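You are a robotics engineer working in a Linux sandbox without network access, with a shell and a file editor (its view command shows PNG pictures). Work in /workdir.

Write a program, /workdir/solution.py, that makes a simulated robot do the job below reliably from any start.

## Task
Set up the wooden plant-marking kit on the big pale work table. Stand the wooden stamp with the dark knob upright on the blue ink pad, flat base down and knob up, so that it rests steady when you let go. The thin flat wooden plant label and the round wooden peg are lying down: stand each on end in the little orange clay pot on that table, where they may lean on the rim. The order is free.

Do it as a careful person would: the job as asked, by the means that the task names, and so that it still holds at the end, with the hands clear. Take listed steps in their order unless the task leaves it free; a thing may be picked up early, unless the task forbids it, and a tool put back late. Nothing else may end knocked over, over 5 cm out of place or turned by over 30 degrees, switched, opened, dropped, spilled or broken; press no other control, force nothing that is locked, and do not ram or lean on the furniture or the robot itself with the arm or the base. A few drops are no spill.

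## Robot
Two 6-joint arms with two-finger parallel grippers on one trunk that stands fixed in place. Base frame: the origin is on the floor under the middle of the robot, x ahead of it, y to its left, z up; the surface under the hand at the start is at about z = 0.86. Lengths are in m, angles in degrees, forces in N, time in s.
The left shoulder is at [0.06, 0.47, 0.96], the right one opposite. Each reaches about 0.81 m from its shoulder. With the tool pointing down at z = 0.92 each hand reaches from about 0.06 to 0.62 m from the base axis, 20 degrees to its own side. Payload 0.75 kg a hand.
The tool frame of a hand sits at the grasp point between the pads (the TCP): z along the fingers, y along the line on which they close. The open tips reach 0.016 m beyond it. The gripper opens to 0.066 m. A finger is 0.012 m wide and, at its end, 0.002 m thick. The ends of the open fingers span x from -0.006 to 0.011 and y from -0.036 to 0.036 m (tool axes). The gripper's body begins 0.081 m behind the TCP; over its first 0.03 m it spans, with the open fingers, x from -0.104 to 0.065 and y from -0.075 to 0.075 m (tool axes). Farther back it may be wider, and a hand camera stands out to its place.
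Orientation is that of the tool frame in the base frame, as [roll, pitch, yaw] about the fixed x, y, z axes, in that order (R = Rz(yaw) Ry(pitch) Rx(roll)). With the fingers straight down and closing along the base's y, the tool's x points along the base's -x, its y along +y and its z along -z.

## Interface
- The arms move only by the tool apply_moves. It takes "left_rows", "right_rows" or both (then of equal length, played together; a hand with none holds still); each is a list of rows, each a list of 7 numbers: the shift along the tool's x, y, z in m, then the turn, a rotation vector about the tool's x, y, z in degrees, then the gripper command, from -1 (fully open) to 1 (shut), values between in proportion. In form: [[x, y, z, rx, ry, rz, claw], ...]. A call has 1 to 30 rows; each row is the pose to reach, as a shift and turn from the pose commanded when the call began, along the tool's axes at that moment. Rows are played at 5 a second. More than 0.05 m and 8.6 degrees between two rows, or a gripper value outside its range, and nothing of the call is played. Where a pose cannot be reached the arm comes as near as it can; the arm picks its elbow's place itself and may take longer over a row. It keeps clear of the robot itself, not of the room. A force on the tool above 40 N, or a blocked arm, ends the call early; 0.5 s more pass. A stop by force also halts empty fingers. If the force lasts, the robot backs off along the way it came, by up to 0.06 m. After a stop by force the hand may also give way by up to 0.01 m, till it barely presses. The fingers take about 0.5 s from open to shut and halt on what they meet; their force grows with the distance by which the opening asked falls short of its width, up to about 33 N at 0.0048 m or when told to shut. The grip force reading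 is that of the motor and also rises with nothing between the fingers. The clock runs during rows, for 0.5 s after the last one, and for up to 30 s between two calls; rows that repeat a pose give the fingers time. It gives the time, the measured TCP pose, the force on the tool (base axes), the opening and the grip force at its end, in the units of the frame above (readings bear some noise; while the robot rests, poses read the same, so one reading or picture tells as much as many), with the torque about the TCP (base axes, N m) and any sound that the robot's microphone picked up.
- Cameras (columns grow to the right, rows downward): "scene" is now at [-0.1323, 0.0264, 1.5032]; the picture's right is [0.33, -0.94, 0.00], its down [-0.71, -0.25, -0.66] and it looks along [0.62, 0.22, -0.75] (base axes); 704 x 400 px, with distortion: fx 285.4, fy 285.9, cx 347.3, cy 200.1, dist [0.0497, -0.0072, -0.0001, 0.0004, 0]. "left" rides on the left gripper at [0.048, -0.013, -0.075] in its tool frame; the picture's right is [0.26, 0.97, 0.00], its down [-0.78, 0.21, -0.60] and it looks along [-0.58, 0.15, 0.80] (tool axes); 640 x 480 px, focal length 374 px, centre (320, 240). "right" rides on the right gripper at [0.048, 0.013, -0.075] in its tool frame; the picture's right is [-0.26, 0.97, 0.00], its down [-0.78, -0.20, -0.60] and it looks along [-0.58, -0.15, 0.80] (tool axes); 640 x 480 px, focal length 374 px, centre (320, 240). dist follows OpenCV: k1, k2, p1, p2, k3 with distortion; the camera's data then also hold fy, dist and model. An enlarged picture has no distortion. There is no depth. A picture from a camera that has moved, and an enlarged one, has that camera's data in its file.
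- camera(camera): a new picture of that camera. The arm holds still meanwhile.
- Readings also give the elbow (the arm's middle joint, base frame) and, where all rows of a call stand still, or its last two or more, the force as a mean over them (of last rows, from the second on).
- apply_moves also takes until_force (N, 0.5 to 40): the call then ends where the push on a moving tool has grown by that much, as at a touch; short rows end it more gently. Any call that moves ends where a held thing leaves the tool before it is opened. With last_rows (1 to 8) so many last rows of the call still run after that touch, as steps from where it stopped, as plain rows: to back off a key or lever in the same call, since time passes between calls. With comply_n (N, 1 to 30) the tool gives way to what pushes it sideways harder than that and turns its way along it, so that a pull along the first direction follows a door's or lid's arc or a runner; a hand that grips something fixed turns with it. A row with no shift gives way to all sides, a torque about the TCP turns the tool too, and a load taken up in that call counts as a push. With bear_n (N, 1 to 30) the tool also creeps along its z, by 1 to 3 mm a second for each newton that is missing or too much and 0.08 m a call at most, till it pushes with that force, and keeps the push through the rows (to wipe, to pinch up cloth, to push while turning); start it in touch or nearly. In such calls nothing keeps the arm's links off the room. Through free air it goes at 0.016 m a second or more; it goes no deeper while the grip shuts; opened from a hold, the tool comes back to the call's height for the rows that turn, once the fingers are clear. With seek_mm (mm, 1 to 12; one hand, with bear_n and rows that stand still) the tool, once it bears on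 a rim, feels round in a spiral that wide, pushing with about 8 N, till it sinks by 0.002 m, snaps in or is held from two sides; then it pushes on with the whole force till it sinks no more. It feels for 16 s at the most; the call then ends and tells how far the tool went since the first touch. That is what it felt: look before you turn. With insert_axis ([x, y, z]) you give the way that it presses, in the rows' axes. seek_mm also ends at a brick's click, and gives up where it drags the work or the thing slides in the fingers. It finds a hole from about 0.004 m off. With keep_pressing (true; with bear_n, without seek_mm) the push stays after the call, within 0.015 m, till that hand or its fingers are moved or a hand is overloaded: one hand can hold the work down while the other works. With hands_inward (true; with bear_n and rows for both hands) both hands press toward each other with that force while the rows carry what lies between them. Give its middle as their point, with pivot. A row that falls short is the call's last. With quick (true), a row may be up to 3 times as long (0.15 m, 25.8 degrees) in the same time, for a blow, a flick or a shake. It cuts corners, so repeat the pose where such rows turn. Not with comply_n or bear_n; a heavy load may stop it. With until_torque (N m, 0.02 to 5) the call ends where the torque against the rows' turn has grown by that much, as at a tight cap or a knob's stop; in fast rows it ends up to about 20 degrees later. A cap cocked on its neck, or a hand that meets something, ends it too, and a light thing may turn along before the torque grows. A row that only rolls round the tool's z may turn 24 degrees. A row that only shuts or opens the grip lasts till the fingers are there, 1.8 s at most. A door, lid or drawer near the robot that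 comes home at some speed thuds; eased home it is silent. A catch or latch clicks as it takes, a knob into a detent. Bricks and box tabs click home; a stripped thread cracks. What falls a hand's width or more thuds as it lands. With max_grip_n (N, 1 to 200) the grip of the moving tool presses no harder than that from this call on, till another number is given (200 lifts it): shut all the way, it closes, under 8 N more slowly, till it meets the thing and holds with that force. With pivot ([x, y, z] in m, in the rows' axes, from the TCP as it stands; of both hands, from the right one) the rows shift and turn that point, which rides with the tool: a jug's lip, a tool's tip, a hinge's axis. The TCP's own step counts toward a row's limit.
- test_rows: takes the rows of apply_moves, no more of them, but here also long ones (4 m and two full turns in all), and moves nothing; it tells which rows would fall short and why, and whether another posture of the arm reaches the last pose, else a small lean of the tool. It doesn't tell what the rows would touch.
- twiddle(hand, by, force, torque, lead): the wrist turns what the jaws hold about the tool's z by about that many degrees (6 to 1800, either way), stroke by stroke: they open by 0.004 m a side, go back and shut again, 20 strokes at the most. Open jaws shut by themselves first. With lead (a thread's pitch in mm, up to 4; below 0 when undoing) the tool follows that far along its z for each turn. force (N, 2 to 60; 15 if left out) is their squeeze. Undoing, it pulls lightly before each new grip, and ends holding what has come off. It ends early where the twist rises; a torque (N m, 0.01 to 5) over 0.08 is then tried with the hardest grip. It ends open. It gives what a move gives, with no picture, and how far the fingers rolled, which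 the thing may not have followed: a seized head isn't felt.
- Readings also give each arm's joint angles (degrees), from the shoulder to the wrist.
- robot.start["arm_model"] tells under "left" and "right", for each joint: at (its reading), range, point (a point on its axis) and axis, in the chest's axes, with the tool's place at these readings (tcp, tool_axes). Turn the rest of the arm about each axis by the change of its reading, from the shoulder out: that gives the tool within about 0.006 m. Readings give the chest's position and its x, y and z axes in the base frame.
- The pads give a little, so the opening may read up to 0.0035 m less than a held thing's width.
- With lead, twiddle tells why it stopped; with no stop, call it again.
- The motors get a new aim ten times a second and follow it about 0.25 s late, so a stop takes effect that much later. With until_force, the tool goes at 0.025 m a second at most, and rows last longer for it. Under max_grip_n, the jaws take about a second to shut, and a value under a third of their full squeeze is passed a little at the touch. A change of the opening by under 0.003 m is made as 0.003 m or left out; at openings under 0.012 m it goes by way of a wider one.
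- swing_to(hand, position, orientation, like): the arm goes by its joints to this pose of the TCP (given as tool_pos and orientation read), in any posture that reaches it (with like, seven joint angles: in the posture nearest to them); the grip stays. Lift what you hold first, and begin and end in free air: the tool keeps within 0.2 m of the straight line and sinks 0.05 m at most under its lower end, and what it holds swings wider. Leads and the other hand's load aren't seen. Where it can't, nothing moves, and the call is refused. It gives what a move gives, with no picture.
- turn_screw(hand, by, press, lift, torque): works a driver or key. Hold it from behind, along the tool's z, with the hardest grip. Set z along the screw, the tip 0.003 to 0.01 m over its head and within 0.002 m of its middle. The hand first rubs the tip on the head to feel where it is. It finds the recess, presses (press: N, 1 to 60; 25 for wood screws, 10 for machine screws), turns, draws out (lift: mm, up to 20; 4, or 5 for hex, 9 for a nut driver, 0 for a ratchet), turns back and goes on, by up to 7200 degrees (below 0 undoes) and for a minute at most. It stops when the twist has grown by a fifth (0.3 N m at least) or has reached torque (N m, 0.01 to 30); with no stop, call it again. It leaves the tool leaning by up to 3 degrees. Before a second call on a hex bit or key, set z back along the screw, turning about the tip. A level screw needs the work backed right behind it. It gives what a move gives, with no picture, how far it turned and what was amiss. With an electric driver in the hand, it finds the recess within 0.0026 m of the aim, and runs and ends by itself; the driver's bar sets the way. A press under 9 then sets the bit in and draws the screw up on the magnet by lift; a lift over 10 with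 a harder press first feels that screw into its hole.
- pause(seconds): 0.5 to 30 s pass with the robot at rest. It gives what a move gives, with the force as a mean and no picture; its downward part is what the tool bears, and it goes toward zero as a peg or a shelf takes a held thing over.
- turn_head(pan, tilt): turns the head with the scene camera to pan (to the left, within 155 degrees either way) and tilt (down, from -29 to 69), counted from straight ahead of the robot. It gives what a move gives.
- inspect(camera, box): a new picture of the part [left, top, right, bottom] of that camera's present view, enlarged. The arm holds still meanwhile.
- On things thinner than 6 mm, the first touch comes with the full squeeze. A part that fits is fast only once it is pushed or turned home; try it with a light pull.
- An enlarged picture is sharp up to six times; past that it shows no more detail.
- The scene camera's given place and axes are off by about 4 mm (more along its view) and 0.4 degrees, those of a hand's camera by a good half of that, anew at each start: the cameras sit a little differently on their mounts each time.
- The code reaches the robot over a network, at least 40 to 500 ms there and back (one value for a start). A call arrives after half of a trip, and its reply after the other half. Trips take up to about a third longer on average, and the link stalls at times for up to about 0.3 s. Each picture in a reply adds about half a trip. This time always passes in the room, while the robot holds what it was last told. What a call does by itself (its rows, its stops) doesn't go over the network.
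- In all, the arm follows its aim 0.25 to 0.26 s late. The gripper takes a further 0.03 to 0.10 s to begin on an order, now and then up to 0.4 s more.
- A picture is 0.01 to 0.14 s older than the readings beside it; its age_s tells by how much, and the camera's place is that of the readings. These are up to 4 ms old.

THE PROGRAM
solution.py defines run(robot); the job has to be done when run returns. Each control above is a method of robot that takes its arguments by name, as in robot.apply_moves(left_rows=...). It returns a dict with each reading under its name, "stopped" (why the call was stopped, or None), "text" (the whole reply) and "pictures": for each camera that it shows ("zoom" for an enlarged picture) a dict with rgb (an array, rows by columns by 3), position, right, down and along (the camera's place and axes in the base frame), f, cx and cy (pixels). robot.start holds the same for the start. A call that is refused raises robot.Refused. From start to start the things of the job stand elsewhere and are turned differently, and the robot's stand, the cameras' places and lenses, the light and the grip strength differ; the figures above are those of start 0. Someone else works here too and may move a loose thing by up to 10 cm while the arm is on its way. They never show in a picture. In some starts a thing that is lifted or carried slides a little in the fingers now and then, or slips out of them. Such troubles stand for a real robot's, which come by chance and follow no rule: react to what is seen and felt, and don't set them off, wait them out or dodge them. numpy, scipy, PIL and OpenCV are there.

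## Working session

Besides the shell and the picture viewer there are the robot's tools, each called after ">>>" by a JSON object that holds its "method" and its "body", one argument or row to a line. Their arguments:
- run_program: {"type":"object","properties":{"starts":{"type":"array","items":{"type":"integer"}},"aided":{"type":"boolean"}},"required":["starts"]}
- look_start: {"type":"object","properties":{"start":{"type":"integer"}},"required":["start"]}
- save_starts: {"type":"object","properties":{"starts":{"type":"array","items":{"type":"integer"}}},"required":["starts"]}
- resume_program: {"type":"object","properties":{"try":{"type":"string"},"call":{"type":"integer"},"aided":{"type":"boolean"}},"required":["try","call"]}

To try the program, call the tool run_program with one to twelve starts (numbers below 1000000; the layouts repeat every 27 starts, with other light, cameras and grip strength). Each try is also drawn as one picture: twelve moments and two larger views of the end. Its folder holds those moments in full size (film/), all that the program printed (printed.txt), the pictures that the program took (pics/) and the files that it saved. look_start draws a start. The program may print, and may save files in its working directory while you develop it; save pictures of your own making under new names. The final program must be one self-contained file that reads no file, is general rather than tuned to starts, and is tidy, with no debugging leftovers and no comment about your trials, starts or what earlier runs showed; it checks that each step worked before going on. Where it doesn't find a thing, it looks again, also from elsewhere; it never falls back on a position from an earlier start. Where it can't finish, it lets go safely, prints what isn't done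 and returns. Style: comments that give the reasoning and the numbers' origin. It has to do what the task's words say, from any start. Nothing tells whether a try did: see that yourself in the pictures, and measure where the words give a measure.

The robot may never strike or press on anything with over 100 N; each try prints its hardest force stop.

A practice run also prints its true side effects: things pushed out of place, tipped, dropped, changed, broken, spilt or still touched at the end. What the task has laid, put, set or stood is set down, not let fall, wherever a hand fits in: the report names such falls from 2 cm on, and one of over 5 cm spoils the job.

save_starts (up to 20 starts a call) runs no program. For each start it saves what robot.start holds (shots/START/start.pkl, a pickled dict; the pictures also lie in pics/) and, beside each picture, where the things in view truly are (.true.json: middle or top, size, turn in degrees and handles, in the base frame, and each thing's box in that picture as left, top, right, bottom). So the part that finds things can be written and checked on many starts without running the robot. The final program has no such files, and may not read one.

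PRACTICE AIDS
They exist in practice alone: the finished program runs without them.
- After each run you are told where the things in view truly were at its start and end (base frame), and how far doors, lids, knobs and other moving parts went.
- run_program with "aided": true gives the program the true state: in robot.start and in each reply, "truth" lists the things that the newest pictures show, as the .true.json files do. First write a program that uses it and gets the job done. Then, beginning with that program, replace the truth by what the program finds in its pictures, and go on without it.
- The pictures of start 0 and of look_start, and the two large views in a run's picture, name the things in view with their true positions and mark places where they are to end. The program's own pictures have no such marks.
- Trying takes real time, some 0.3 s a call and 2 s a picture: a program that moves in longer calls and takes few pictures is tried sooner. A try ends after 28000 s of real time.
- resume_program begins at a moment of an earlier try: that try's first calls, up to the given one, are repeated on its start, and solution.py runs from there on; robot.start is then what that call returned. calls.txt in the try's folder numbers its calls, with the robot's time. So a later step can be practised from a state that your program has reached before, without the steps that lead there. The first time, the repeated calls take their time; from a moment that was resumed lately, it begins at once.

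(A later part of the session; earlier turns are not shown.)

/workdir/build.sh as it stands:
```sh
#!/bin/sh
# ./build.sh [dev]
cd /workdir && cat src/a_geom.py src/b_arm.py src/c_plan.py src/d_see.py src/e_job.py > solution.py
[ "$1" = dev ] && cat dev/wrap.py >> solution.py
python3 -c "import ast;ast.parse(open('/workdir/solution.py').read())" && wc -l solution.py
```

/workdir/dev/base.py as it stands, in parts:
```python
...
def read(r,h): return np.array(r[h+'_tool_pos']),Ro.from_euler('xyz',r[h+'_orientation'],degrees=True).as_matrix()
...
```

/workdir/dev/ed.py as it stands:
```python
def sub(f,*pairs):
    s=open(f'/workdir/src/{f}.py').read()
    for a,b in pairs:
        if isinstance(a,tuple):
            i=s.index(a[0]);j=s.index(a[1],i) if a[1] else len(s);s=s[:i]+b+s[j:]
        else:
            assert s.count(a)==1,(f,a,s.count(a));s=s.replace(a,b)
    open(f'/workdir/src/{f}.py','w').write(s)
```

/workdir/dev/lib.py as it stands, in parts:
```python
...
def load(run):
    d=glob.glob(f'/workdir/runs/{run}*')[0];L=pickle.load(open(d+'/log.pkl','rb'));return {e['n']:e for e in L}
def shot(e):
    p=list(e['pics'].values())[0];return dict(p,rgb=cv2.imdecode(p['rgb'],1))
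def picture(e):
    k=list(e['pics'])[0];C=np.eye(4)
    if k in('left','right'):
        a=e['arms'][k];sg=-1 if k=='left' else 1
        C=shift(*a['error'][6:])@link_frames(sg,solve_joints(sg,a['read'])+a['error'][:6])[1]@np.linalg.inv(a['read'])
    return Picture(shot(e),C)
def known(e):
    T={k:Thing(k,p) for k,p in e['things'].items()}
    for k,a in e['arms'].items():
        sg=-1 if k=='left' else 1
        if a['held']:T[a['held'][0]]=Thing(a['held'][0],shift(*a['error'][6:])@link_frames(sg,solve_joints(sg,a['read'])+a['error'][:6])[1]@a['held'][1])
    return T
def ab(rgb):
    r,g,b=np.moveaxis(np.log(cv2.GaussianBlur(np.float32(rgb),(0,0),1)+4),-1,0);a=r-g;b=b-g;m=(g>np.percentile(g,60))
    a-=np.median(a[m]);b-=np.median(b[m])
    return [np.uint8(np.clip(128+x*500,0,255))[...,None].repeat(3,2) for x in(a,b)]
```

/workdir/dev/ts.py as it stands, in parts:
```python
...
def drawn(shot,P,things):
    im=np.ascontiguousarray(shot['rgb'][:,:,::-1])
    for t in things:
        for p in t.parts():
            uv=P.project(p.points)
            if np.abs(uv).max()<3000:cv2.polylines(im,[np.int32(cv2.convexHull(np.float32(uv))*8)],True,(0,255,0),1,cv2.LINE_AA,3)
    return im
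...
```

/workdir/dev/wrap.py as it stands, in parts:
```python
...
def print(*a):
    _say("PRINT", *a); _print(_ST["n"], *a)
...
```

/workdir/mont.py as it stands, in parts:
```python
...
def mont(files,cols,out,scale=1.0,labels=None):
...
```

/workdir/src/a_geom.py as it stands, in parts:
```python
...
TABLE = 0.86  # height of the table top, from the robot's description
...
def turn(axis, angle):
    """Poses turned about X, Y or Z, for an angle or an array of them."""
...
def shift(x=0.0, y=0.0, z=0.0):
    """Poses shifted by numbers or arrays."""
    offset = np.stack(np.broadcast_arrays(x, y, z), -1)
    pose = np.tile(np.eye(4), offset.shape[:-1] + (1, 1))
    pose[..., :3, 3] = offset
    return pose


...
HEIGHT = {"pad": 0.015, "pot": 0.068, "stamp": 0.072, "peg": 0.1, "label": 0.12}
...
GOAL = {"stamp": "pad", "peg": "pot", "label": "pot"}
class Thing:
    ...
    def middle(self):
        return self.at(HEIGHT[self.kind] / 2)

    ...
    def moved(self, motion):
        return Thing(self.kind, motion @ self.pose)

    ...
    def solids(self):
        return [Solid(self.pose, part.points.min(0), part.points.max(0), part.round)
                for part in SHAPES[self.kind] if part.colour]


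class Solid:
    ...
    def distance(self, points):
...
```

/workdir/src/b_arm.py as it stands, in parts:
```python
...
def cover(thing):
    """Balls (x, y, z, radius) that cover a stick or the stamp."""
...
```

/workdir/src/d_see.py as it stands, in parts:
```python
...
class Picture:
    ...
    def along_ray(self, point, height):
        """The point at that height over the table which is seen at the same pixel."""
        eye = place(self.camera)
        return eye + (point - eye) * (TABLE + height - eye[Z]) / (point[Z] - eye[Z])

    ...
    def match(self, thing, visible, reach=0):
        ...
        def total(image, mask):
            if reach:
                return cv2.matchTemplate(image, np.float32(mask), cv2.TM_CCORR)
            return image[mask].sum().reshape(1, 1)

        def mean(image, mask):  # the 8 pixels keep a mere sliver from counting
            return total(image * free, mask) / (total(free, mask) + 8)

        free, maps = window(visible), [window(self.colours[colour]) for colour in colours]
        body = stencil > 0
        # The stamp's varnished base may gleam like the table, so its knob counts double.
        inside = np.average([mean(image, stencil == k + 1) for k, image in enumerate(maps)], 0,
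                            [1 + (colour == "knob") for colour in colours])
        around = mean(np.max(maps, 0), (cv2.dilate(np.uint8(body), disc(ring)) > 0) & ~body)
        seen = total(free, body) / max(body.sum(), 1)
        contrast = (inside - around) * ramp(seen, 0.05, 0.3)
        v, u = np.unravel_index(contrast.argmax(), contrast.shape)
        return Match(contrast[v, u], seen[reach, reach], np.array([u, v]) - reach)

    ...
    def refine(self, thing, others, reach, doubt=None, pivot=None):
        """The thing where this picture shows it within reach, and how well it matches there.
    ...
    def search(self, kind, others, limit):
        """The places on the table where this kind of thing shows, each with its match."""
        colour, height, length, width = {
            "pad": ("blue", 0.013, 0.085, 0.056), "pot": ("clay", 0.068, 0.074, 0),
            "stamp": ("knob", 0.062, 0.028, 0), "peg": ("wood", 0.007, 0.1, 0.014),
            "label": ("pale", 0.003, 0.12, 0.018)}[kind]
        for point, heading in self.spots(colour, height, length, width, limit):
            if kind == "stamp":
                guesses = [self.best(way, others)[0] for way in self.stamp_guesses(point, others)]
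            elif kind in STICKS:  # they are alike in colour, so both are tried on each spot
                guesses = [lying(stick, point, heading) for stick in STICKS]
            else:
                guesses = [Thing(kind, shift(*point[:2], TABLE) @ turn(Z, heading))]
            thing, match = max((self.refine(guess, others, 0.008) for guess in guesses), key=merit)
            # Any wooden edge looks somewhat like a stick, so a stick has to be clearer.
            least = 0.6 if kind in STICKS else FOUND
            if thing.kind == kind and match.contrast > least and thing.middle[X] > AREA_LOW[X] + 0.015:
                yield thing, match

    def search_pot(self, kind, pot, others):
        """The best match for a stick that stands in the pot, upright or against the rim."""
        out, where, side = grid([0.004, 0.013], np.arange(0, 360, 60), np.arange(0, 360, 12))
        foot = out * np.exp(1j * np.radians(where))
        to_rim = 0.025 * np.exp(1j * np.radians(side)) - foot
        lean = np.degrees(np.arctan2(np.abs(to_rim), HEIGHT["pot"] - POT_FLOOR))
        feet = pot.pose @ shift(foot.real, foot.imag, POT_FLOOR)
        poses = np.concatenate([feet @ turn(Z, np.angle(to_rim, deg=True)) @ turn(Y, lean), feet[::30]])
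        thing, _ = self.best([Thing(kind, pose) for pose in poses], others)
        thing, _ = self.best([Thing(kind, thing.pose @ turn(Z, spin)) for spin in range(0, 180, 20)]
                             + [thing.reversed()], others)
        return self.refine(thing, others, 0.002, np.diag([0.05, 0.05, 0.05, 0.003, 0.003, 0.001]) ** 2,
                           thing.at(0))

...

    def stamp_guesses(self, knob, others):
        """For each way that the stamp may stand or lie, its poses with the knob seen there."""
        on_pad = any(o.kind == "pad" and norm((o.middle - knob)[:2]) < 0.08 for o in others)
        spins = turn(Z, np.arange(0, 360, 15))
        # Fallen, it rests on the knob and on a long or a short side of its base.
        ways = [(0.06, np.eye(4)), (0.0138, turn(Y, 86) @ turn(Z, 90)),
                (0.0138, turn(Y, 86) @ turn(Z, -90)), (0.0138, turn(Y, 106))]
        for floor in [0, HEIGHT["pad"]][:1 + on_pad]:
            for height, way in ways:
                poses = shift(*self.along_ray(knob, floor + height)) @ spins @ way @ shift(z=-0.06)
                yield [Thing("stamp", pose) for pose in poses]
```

```bash
cd /workdir && sed -n 11,46p runs/008_start2/events.txt | cut -c1-140 | grep -v "find p\|find l"; cat > dev/t4.py <<'E'
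exec(open('dev/lib.py').read())
ims=[]
for s,ns in((2,[39]),(3,[40]),(0,[275])):
    L=load(f'008_start{s}');ev=open(f'runs/008_start{s}/events.txt').read().split('\n')
    ns=[int(l.split()[0]) for l in ev if 'find stamp' in l]
    n=ns[-1];e=L[n];P=picture(e);T=known(e);o=[T[k] for k in T if k!='stamp']
    f=sorted(P.search('stamp',o,.68),key=merit)[::-1];print(s,n,[((t.middle*1000).round(),round(t.lean),round(float(m.contrast),2)) for t,m in f])
    c=lambda im:cv2.resize(im[60:340,200:500],None,fx=1.3,fy=1.3)
    ims+=[c(drawn(shot(e),P,[t for t,m in f[:1]])),c(np.uint8(np.dstack([P.colours['knob'],P.colours['varnish'],1-P.free])*255))]+[c(x) for x in ab(shot(e)['rgb'])]
mont(ims,4,'v/a.png')
E
python3 dev/t4.py
```

```text
 12  18.1 travel left [ 12. -16. 103.  -8.  87. -93.] miss [-0.3  0.   0.5 -0.  -0.2  0.4] open 0.0660
 13  18.1 look left stamp ['label', 'pad', 'peg', 'pot', 'stamp'] [ -3.8 -10.1  -0.2] mm [-3.1  0.3 -0.3] deg
 14  21.6 travel left [  3.  -9. 119.   9.  64. -61.] miss [ 0.9  0.1 -0.3  0.1  0.3 -0.1] open 0.0660
 15  22.9 grip 0.066 -> 0.0660 0.0 N
 16  22.9 look left stamp ['pad', 'pot', 'stamp'] [-2.7 -0.7  3. ] mm [ 0.4  0.1 -0. ] deg
 17  24.7 settle [368.8 422.8 934.4] miss [ 0.5 -0.1 -0.8] mm [-0.1 -0.1  0.3] deg
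 18  24.7 look left stamp ['pad', 'pot', 'stamp'] [-1.   0.9  2. ] mm [ 0.3 -0.  -0.1] deg
 19  26.3 settle [368.8 422.8 919.4] miss [-0.3  0.4  0.2] mm [-0.1 -0.1  0.1] deg
 20  28.1 grip 0.000 -> 0.0230 27.4 N
 21  30.0 plan_goal cost 0.2 tilt 10
 22  31.8 travel left [ 18.   7. 103.   8.  63. -47.] miss [ 0.2  0.3 -0.6 -0.5  0.6  0.7] open 0.0230
 23  31.8 look left pad ['pad'] [-1.7  1.  -0.8] mm [0.1 0.2 0. ] deg
 24  31.8 measure_hold tool frame foot [-1.4  1.6 -3.2] mm [-0.5  0.2 -0.8] deg, middle [-1.6  1.4 -3.2]
 24  31.8 base_in_place True
 25  33.6 settle [428.9 318.6 955.3] miss [ 1.  -1.   1.1] mm [ 0.3  0.1 -0.3] deg
 28  36.6 settle [428.9 318.6 948.3] miss [-0.2  0.6  0.2] mm [-0.  -0.2  0.2] deg
 35  43.3 lower True [ 1.3 -0.3 -9.1] mm [ 0.  -0.2 -0.2] deg F [11.7, -4.2, -4.0]
 36  44.8 grip 0.056 -> 0.0560 0.0 N
 38  50.5 travel left [-23. -25.  97.   0. 108. -23.] miss [-0.7 -1.1  0.7  0.4 -0.7 -0.5] open 0.0560
 39  52.1 grip 0.066 -> 0.0660 0.0 N
 43  52.1 find stamp [445.5 330.6 896. ] lean 0
 43  52.1 plan_transfer left stamp cost 0.0 tilt 0
 43  52.1 plan_transfer right stamp cost inf tilt 0
 44  61.2 travel left [ -8.  18.  82.  28.  96. -64.] miss [-0.   0.3 -0.6 -0.3  0.2  0.2] open 0.0660
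 45  61.2 look left stamp ['pad', 'peg', 'pot'] [1.6 2.1 1. ] mm [-0.3 -0.4  0.3] deg
 45  61.2 PRINT Trying again: the stamp is not where it was.
 46  65.5 travel left [-22. -25.  97.   0. 108. -22.] miss [ 0.1  0.1 -0.2  0.4  0.4 -0.1] open 0.0660
 50  65.5 find stamp [445.5 330.6 896. ] lean 0
2 223 [(array([445., 331., 896.]), 0, 0.75), (array([445., 330., 896.]), 0, 0.74)]
3 271 [(array([537., 234., 896.]), 0, 0.8), (array([521., 229., 911.]), 0, 0.77)]
0 276 [(array([559., 154., 896.]), 0, 0.79), (array([559., 154., 896.]), 0, 0.66)]
```

View /workdir/v/a.png

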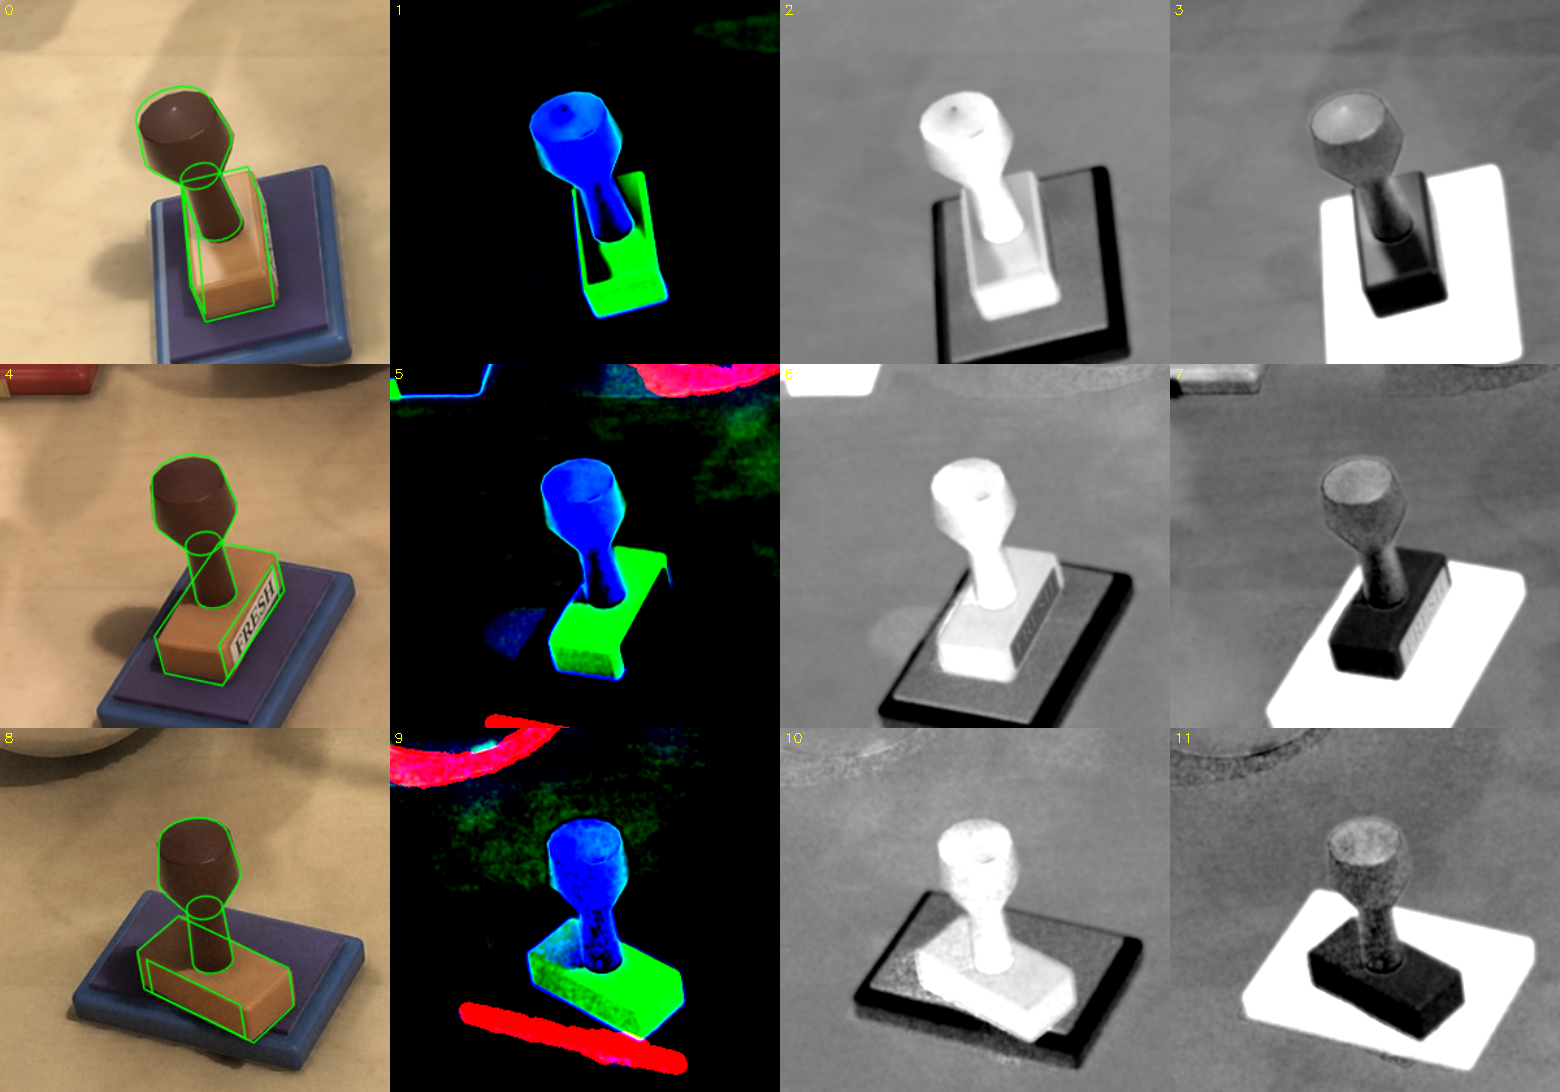

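```bash
cd /workdir && python3 - <<'E'
exec(open('dev/ed.py').read())
sub('d_see',
(('    def stamp_guesses',None),'''    def stamp_guesses(self, knob):
        """For each way that the stamp may stand or lie, its poses with the knob seen there."""
        spins = turn(Z, np.arange(0, 360, 15))
        # Fallen, it rests on the knob and on a long or a short side of its base.
        for height, way in ((0.06, np.eye(4)), (0.0138, turn(Y, 86) @ turn(Z, 90)),
                            (0.0138, turn(Y, 86) @ turn(Z, -90)), (0.0138, turn(Y, 106))):
            poses = shift(*self.along_ray(knob, height)) @ spins @ way @ shift(z=-0.06)
            yield [Thing("stamp", pose) for pose in poses]

    def onto_pad(self, thing, others):
        """One view gives no height; but what would be inside the pad must be on top of it."""
        for pad in (other for other in others if other.kind == "pad" and thing.kind in GOAL):
            spots = cover(thing)[:, :3] * [1, 1, 0] + [0, 0, TABLE + 0.005]
            if (pad.solids()[0].distance(spots) < 0).mean() > 0.3:
                raised = self.along_ray(thing.middle, thing.middle[Z] - TABLE + HEIGHT["pad"])
                return self.refine(thing.moved(shift(*raised - thing.middle)), others, 0.002)[0]
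        return thing

'''),
("self.stamp_guesses(point, others)","self.stamp_guesses(point)"),
("                yield thing, match\n","                yield self.onto_pad(thing, others), match\n"),
("seen = total(free, body) / max(body.sum(), 1)","seen = np.maximum(total(free, body), 0) / max(body.sum(), 1)"),
)
E
./build.sh dev; cat > dev/sm.py <<'E'
# short summary of runs: python3 dev/sm.py 009
import sys,glob,re
for d in sorted(glob.glob(f'/workdir/runs/{sys.argv[1]}*'),key=lambda d:int(d.split('start')[1])):
    ev=open(d+'/events.txt').read().split('\n');o=[]
    for l in ev:
        w=l.split()
        if len(w)<3:continue
        if w[2]=='lower':o.append('lo%s%s'%(w[3][0],re.findall(r'-?\d+\.?\d*',l.split('[')[1])[2]))
        if w[2]=='grip' and w[3]=='0.000':o.append('g%.1f'%(float(w[5])*1000))
        if w[2]=='plan_goal':o.append('c'+w[4])
        if w[2]=='measure_hold':o.append('mh'+','.join('%.0f'%float(x) for x in re.findall(r'-?\d+\.?\d*',l.split('foot')[1])[:6]))
        if w[2]=='base_in_place' and w[3]!='True':o.append('B'+w[3])
        if w[2]=='search_pot':o.append('%s:%s/%s'%(w[3][0],w[-3],w[-2][1:]))
        if w[2]=='plan_transfer' and w[3]=='left':o.append('|'+w[4])
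        if w[2] in('PRINT','STOPPED'):o.append('<%s %s>'%(w[0],' '.join(w[3:]).replace('Trying again: ','')[:34]))
    print(d.split('/')[-1],' '.join(o))
E
python3 dev/sm.py 008_start1 | cut -c1-900
```

```text
1426 solution.py
008_start1 |stamp <14 the stamp is not where it was.> |stamp g24.5 c0.4 mh-2,-1,1,-0,-2,-2 loT-9.9 |stamp g23.2 c0.1 mh2,2,-4,0,1,-0 loF-25. |stamp <95 the stamp is not where it was.> |stamp g24.6 c0.1 mh-2,-2,0,0,-1,-0 loT-20.8 |stamp g25.3 c0.2 mh2,1,1,-0,-0,0 loF-24.1 |stamp g23.9 c0.6 mh0,0,0,0,0,0 loT-1.7 |stamp g26.2 c0.4 mh0,0,0,0,0,0 loF-22.6 |stamp g26.3 c0.4 mh0,0,0,0,0,0 loF-25. |stamp g24.5 c0.8 mh0,0,0,0,0,0 loF-21.1 |stamp g25.4 c0.5 mh-3,-1,0,0,-1,0 loT-9.7 |stamp g24.5 c0.8 mh0,0,0,0,0,0 loF-21.5 |stamp g24.4 c1.7 mh0,0,0,0,0,0 loT-19.7 |stamp <439 the stamp is not where it was.> |peg loT-10.9 g11.0 c1.9 mh-0,-1,1,0,-0,-0 loF-13.5 p:169/0.50 |label loT-9.2 g17.2 c2.0 mh0,-1,2,0,1,0 loF-13.6 p:155/0.65 l:25/0.82 p:169/0.52 <525 Not done: the stamp is not seen st>
```

>>> {"method": "run_program", "body": {
  "starts": [4,5,6,7,8,9],
  "aided": true
}}

```text
start 4: the program ran to its end; ended at 195 s after 124 calls; force stops 0; side effects: none; picture: runs/009_start4/film.png
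truly, at the start (base frame, m): rubber stamp middle [0.334, 0.237, 0.896], turned 79.0 degrees; ink pad middle [0.545, 0.181, 0.867], turned -179.0 degrees; dolly peg middle [0.328, 0.064, 0.867], turned 6.0 degrees; seedling pot middle [0.438, 0.057, 0.894], turned -161.0 degrees; plant label middle [0.247, 0.15, 0.862], turned -26.0 degrees; grain mill crank middle [0.597, 0.357, 0.965], turned to 0.0 degrees (shut 0.0, open 360.0); citrus press ram middle [0.65, -0.4, 1.122], slid to 0.0 (shut 0.0, open 0.075); nutcracker ram middle [0.65, -0.62, 1.05], slid to 0.0 (shut 0.0, open 0.06); enamel bowl middle [0.71, 0.225, 0.891], turned -75.0 degrees; citrus press lever middle [0.716, -0.436, 1.294], turned to 0.0 degrees (shut 0.0, open 110.0); drinking glass middle [0.65, -0.4, 0.91], turned -71.0 degrees
truly, at the end (base frame, m): rubber stamp middle [0.543, 0.185, 0.911], turned 165.0 degrees; ink pad middle [0.545, 0.181, 0.867], turned -179.0 degrees; dolly peg middle [0.433, 0.076, 0.914], turned -71.0 degrees; seedling pot middle [0.438, 0.057, 0.894], turned -161.0 degrees; plant label middle [0.434, 0.033, 0.92], turned 176.0 degrees; nutcracker ram middle [0.65, -0.62, 1.05], slid to 0.0 (shut 0.0, open 0.06); citrus press ram middle [0.65, -0.4, 1.122], slid to 0.0 (shut 0.0, open 0.075); grain mill crank middle [0.597, 0.357, 0.965], turned to 0.0 degrees (shut 0.0, open 360.0)
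truly, parts that move: grain mill crank turns from 0 (shut) to 360 (open) degrees: 0 at the start, 0 to 0 on the way, 0 at the end; citrus press ram slides from 0 (shut) to 75 (open) mm: 0 at the start, 0 to 0 on the way, 0 at the end; nutcracker ram slides from 0 (shut) to 60 (open) mm: 0 at the start, 0 to 0 on the way, 0 at the end; citrus press lever turns from 0 (shut) to 110 (open) degrees: 0 at the start, 0 to 0 on the way, 0 at the end; coffee mill crank turns from 0 (shut) to 360 (open) degrees: 0 at the start, 0 to 0 on the way, 0 at the end; nutcracker lever turns from 0 (shut) to 110 (open) degrees: 0 at the start, 0 to 0 on the way, 0 at the end
124 Done: the stamp stands on the pad, the peg and the label in the pot.

start 5: the program ran to its end; ended at 166 s after 126 calls; force stops 0; side effects: none; picture: runs/009_start5/film.png
truly, at the start (base frame, m): rubber stamp middle [0.377, 0.356, 0.896], turned 98.0 degrees; ink pad middle [0.424, 0.231, 0.867], turned -164.0 degrees; dolly peg middle [0.301, 0.098, 0.867], turned -27.0 degrees; seedling pot middle [0.486, 0.074, 0.894], turned -55.0 degrees; plant label middle [0.245, 0.258, 0.862], turned 164.0 degrees; grain mill crank middle [0.597, 0.357, 0.965], turned to 0.0 degrees (shut 0.0, open 360.0); citrus press ram middle [0.65, -0.4, 1.122], slid to 0.0 (shut 0.0, open 0.075); nutcracker ram middle [0.65, -0.62, 1.05], slid to 0.0 (shut 0.0, open 0.06); citrus press lever middle [0.716, -0.436, 1.294], turned to 0.0 degrees (shut 0.0, open 110.0); drinking glass middle [0.65, -0.4, 0.91], turned -71.0 degrees
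truly, at the end (base frame, m): rubber stamp middle [0.425, 0.232, 0.911], turned 31.0 degrees; ink pad middle [0.424, 0.231, 0.867], turned -165.0 degrees; dolly peg middle [0.482, 0.057, 0.913], turned 73.0 degrees; seedling pot middle [0.486, 0.074, 0.894], turned -55.0 degrees; plant label middle [0.485, 0.098, 0.921], turned -180.0 degrees; nutcracker ram middle [0.65, -0.62, 1.05], slid to 0.0 (shut 0.0, open 0.06); citrus press ram middle [0.65, -0.4, 1.122], slid to 0.0 (shut 0.0, open 0.075); grain mill crank middle [0.597, 0.357, 0.965], turned to 0.0 degrees (shut 0.0, open 360.0)
truly, parts that move: grain mill crank turns from 0 (shut) to 360 (open) degrees: 0 at the start, 0 to 0 on the way, 0 at the end; citrus press ram slides from 0 (shut) to 75 (open) mm: 0 at the start, 0 to 0 on the way, 0 at the end; nutcracker ram slides from 0 (shut) to 60 (open) mm: 0 at the start, 0 to 0 on the way, 0 at the end; citrus press lever turns from 0 (shut) to 110 (open) degrees: 0 at the start, 0 to 0 on the way, 0 at the end; coffee mill crank turns from 0 (shut) to 360 (open) degrees: 0 at the start, 0 to 0 on the way, 0 at the end
126 Done: the stamp stands on the pad, the peg and the label in the pot.

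start 6: the program ran to its end; ended at 211 s after 150 calls; force stops 0; side effects: none; picture: runs/009_start6/film.png
truly, at the start (base frame, m): rubber stamp middle [0.316, 0.243, 0.896], turned 150.0 degrees; ink pad middle [0.6, 0.133, 0.867], turned 77.0 degrees; dolly peg middle [0.411, -0.193, 0.867], turned 139.0 degrees; seedling pot middle [0.447, 0.132, 0.894], turned 13.0 degrees; plant label middle [0.327, -0.047, 0.862], turned 44.0 degrees; coffee mill crank middle [0.669, 0.01, 1.051], turned to 0.0 degrees (shut 0.0, open 360.0); grain mill crank middle [0.647, 0.407, 0.965], turned to 0.0 degrees (shut 0.0, open 360.0)
truly, at the end (base frame, m): rubber stamp middle [0.597, 0.134, 0.911], turned 92.0 degrees; ink pad middle [0.6, 0.133, 0.867], turned 77.0 degrees; dolly peg middle [0.449, 0.109, 0.915], turned -96.0 degrees; seedling pot middle [0.447, 0.132, 0.894], turned 13.0 degrees; plant label middle [0.457, 0.154, 0.921], turned 155.0 degrees
truly, parts that move: coffee mill crank turns from 0 (shut) to 360 (open) degrees: 0 at the start, 0 to 0 on the way, 0 at the end; grain mill crank turns from 0 (shut) to 360 (open) degrees: 0 at the start, 0 to 0 on the way, 0 at the end; citrus press ram slides from 0 (shut) to 75 (open) mm: 0 at the start, 0 to 0 on the way, 0 at the end; nutcracker ram slides from 0 (shut) to 60 (open) mm: 0 at the start, 0 to 0 on the way, 0 at the end; nutcracker lever turns from 0 (shut) to 110 (open) degrees: 0 at the start, 0 to 0 on the way, 0 at the end; citrus press lever turns from 0 (shut) to 110 (open) degrees: 0 at the start, 0 to 0 on the way, 0 at the end
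14 Trying again: the stamp is not where it was.
55 Trying again: the peg is not where it was.
150 Done: the stamp stands on the pad, the peg and the label in the pot.

start 7: the program ran to its end; ended at 189 s after 135 calls; force stops 0; side effects: none; picture: runs/009_start7/film.png
truly, at the start (base frame, m): rubber stamp middle [0.364, 0.204, 0.896], turned -83.0 degrees; ink pad middle [0.534, 0.303, 0.867], turned -111.0 degrees; dolly peg middle [0.515, -0.125, 0.867], turned 155.0 degrees; seedling pot middle [0.474, 0.024, 0.894], turned -80.0 degrees; plant label middle [0.324, -0.024, 0.862], turned -42.0 degrees; coffee mill crank middle [0.619, 0.01, 1.051], turned to 0.0 degrees (shut 0.0, open 360.0); grain mill crank middle [0.597, 0.407, 0.965], turned to 0.0 degrees (shut 0.0, open 360.0)
truly, at the end (base frame, m): rubber stamp middle [0.534, 0.3, 0.911], turned -96.0 degrees; ink pad middle [0.534, 0.303, 0.867], turned -111.0 degrees; dolly peg middle [0.473, 0.027, 0.915], turned -60.0 degrees; seedling pot middle [0.474, 0.024, 0.894], turned -80.0 degrees; plant label middle [0.485, 0.001, 0.922], turned 24.0 degrees; nutcracker ram middle [0.65, -0.57, 1.05], slid to 0.0 (shut 0.0, open 0.06); grain mill crank middle [0.597, 0.407, 0.965], turned to 0.0 degrees (shut 0.0, open 360.0); citrus press ram middle [0.65, -0.35, 1.122], slid to 0.0 (shut 0.0, open 0.075)
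truly, parts that move: coffee mill crank turns from 0 (shut) to 360 (open) degrees: 0 at the start, 0 to 0 on the way, 0 at the end; grain mill crank turns from 0 (shut) to 360 (open) degrees: 0 at the start, 0 to 0 on the way, 0 at the end; nutcracker ram slides from 0 (shut) to 60 (open) mm: 0 at the start, 0 to 0 on the way, 0 at the end; citrus press ram slides from 0 (shut) to 75 (open) mm: 0 at the start, 0 to 0 on the way, 0 at the end; nutcracker lever turns from 0 (shut) to 110 (open) degrees: 0 at the start, 0 to 0 on the way, 0 at the end; citrus press lever turns from 0 (shut) to 110 (open) degrees: 0 at the start, 0 to 0 on the way, 0 at the end
135 Done: the stamp stands on the pad, the peg and the label in the pot.

start 8: the program ran to its end; ended at 288 s after 187 calls; force stops 0; side effects: none; picture: runs/009_start8/film.png
truly, at the start (base frame, m): rubber stamp middle [0.439, 0.268, 0.896], turned 67.0 degrees; ink pad middle [0.543, 0.218, 0.867], turned 5.0 degrees; dolly peg middle [0.275, 0.135, 0.867], turned -175.0 degrees; seedling pot middle [0.404, 0.121, 0.894], turned -116.0 degrees; plant label middle [0.248, 0.272, 0.862], turned -48.0 degrees; grain mill crank middle [0.597, 0.407, 0.965], turned to 0.0 degrees (shut 0.0, open 360.0); citrus press ram middle [0.65, -0.35, 1.122], slid to 0.0 (shut 0.0, open 0.075); nutcracker ram middle [0.65, -0.57, 1.05], slid to 0.0 (shut 0.0, open 0.06); nutcracker lever middle [0.715, -0.606, 1.182], turned to 0.0 degrees (shut 0.0, open 110.0)
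truly, at the end (base frame, m): rubber stamp middle [0.543, 0.219, 0.911], turned 16.0 degrees; ink pad middle [0.543, 0.218, 0.867], turned 5.0 degrees; dolly peg middle [0.394, 0.106, 0.915], turned -127.0 degrees; seedling pot middle [0.404, 0.121, 0.894], turned -116.0 degrees; plant label middle [0.407, 0.147, 0.923], turned 178.0 degrees; grain mill crank middle [0.597, 0.407, 0.965], turned to 0.0 degrees (shut 0.0, open 360.0); nutcracker ram middle [0.65, -0.57, 1.05], slid to 0.0 (shut 0.0, open 0.06)
truly, parts that move: grain mill crank turns from 0 (shut) to 360 (open) degrees: 0 at the start, 0 to 0 on the way, 0 at the end; citrus press ram slides from 0 (shut) to 75 (open) mm: 0 at the start, 0 to 0 on the way, 0 at the end; nutcracker ram slides from 0 (shut) to 60 (open) mm: 0 at the start, 0 to 0 on the way, 0 at the end; nutcracker lever turns from 0 (shut) to 110 (open) degrees: 0 at the start, 0 to 0 on the way, 0 at the end; coffee mill crank turns from 0 (shut) to 360 (open) degrees: 0 at the start, 0 to 0 on the way, 0 at the end; citrus press lever turns from 0 (shut) to 110 (open) degrees: 0 at the start, 0 to 0 on the way, 0 at the end
52 Trying again: the peg is not where it was.
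92 Trying again: the right arm was stopped: None.
187 Done: the stamp stands on the pad, the peg and the label in the pot.

start 9: the program ran to its end; ended at 196 s after 130 calls; force stops 0; side effects: none; picture: runs/009_start9/film.png
truly, at the start (base frame, m): rubber stamp middle [0.336, 0.099, 0.896], turned -135.0 degrees; ink pad middle [0.327, 0.318, 0.867], turned -170.0 degrees; dolly peg middle [0.253, -0.07, 0.867], turned 22.0 degrees; seedling pot middle [0.428, -0.048, 0.894], turned -173.0 degrees; plant label middle [0.337, -0.009, 0.862], turned -173.0 degrees; coffee mill crank middle [0.619, 0.06, 1.051], turned to 0.0 degrees (shut 0.0, open 360.0); grain mill crank middle [0.597, 0.457, 0.965], turned to 0.0 degrees (shut 0.0, open 360.0); citrus press ram middle [0.65, -0.3, 1.122], slid to 0.0 (shut 0.0, open 0.075)
truly, at the end (base frame, m): rubber stamp middle [0.323, 0.315, 0.911], turned -156.0 degrees; ink pad middle [0.327, 0.318, 0.867], turned -170.0 degrees; dolly peg middle [0.425, -0.028, 0.915], turned 122.0 degrees; seedling pot middle [0.428, -0.048, 0.894], turned -173.0 degrees; plant label middle [0.447, -0.064, 0.922], turned 48.0 degrees; grain mill crank middle [0.597, 0.457, 0.965], turned to 0.0 degrees (shut 0.0, open 360.0); nutcracker ram middle [0.65, -0.52, 1.05], slid to 0.0 (shut 0.0, open 0.06)
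truly, parts that move: coffee mill crank turns from 0 (shut) to 360 (open) degrees: 0 at the start, 0 to 0 on the way, 0 at the end; grain mill crank turns from 0 (shut) to 360 (open) degrees: 0 at the start, 0 to 0 on the way, 0 at the end; citrus press ram slides from 0 (shut) to 75 (open) mm: 0 at the start, 0 to 0 on the way, 0 at the end; nutcracker ram slides from 0 (shut) to 60 (open) mm: 0 at the start, 0 to 0 on the way, 0 at the end; nutcracker lever turns from 0 (shut) to 110 (open) degrees: 0 at the start, 0 to 0 on the way, 0 at the end; citrus press lever turns from 0 (shut) to 110 (open) degrees: 0 at the start, 0 to 0 on the way, 0 at the end
130 Done: the stamp stands on the pad, the peg and the label in the pot.
```

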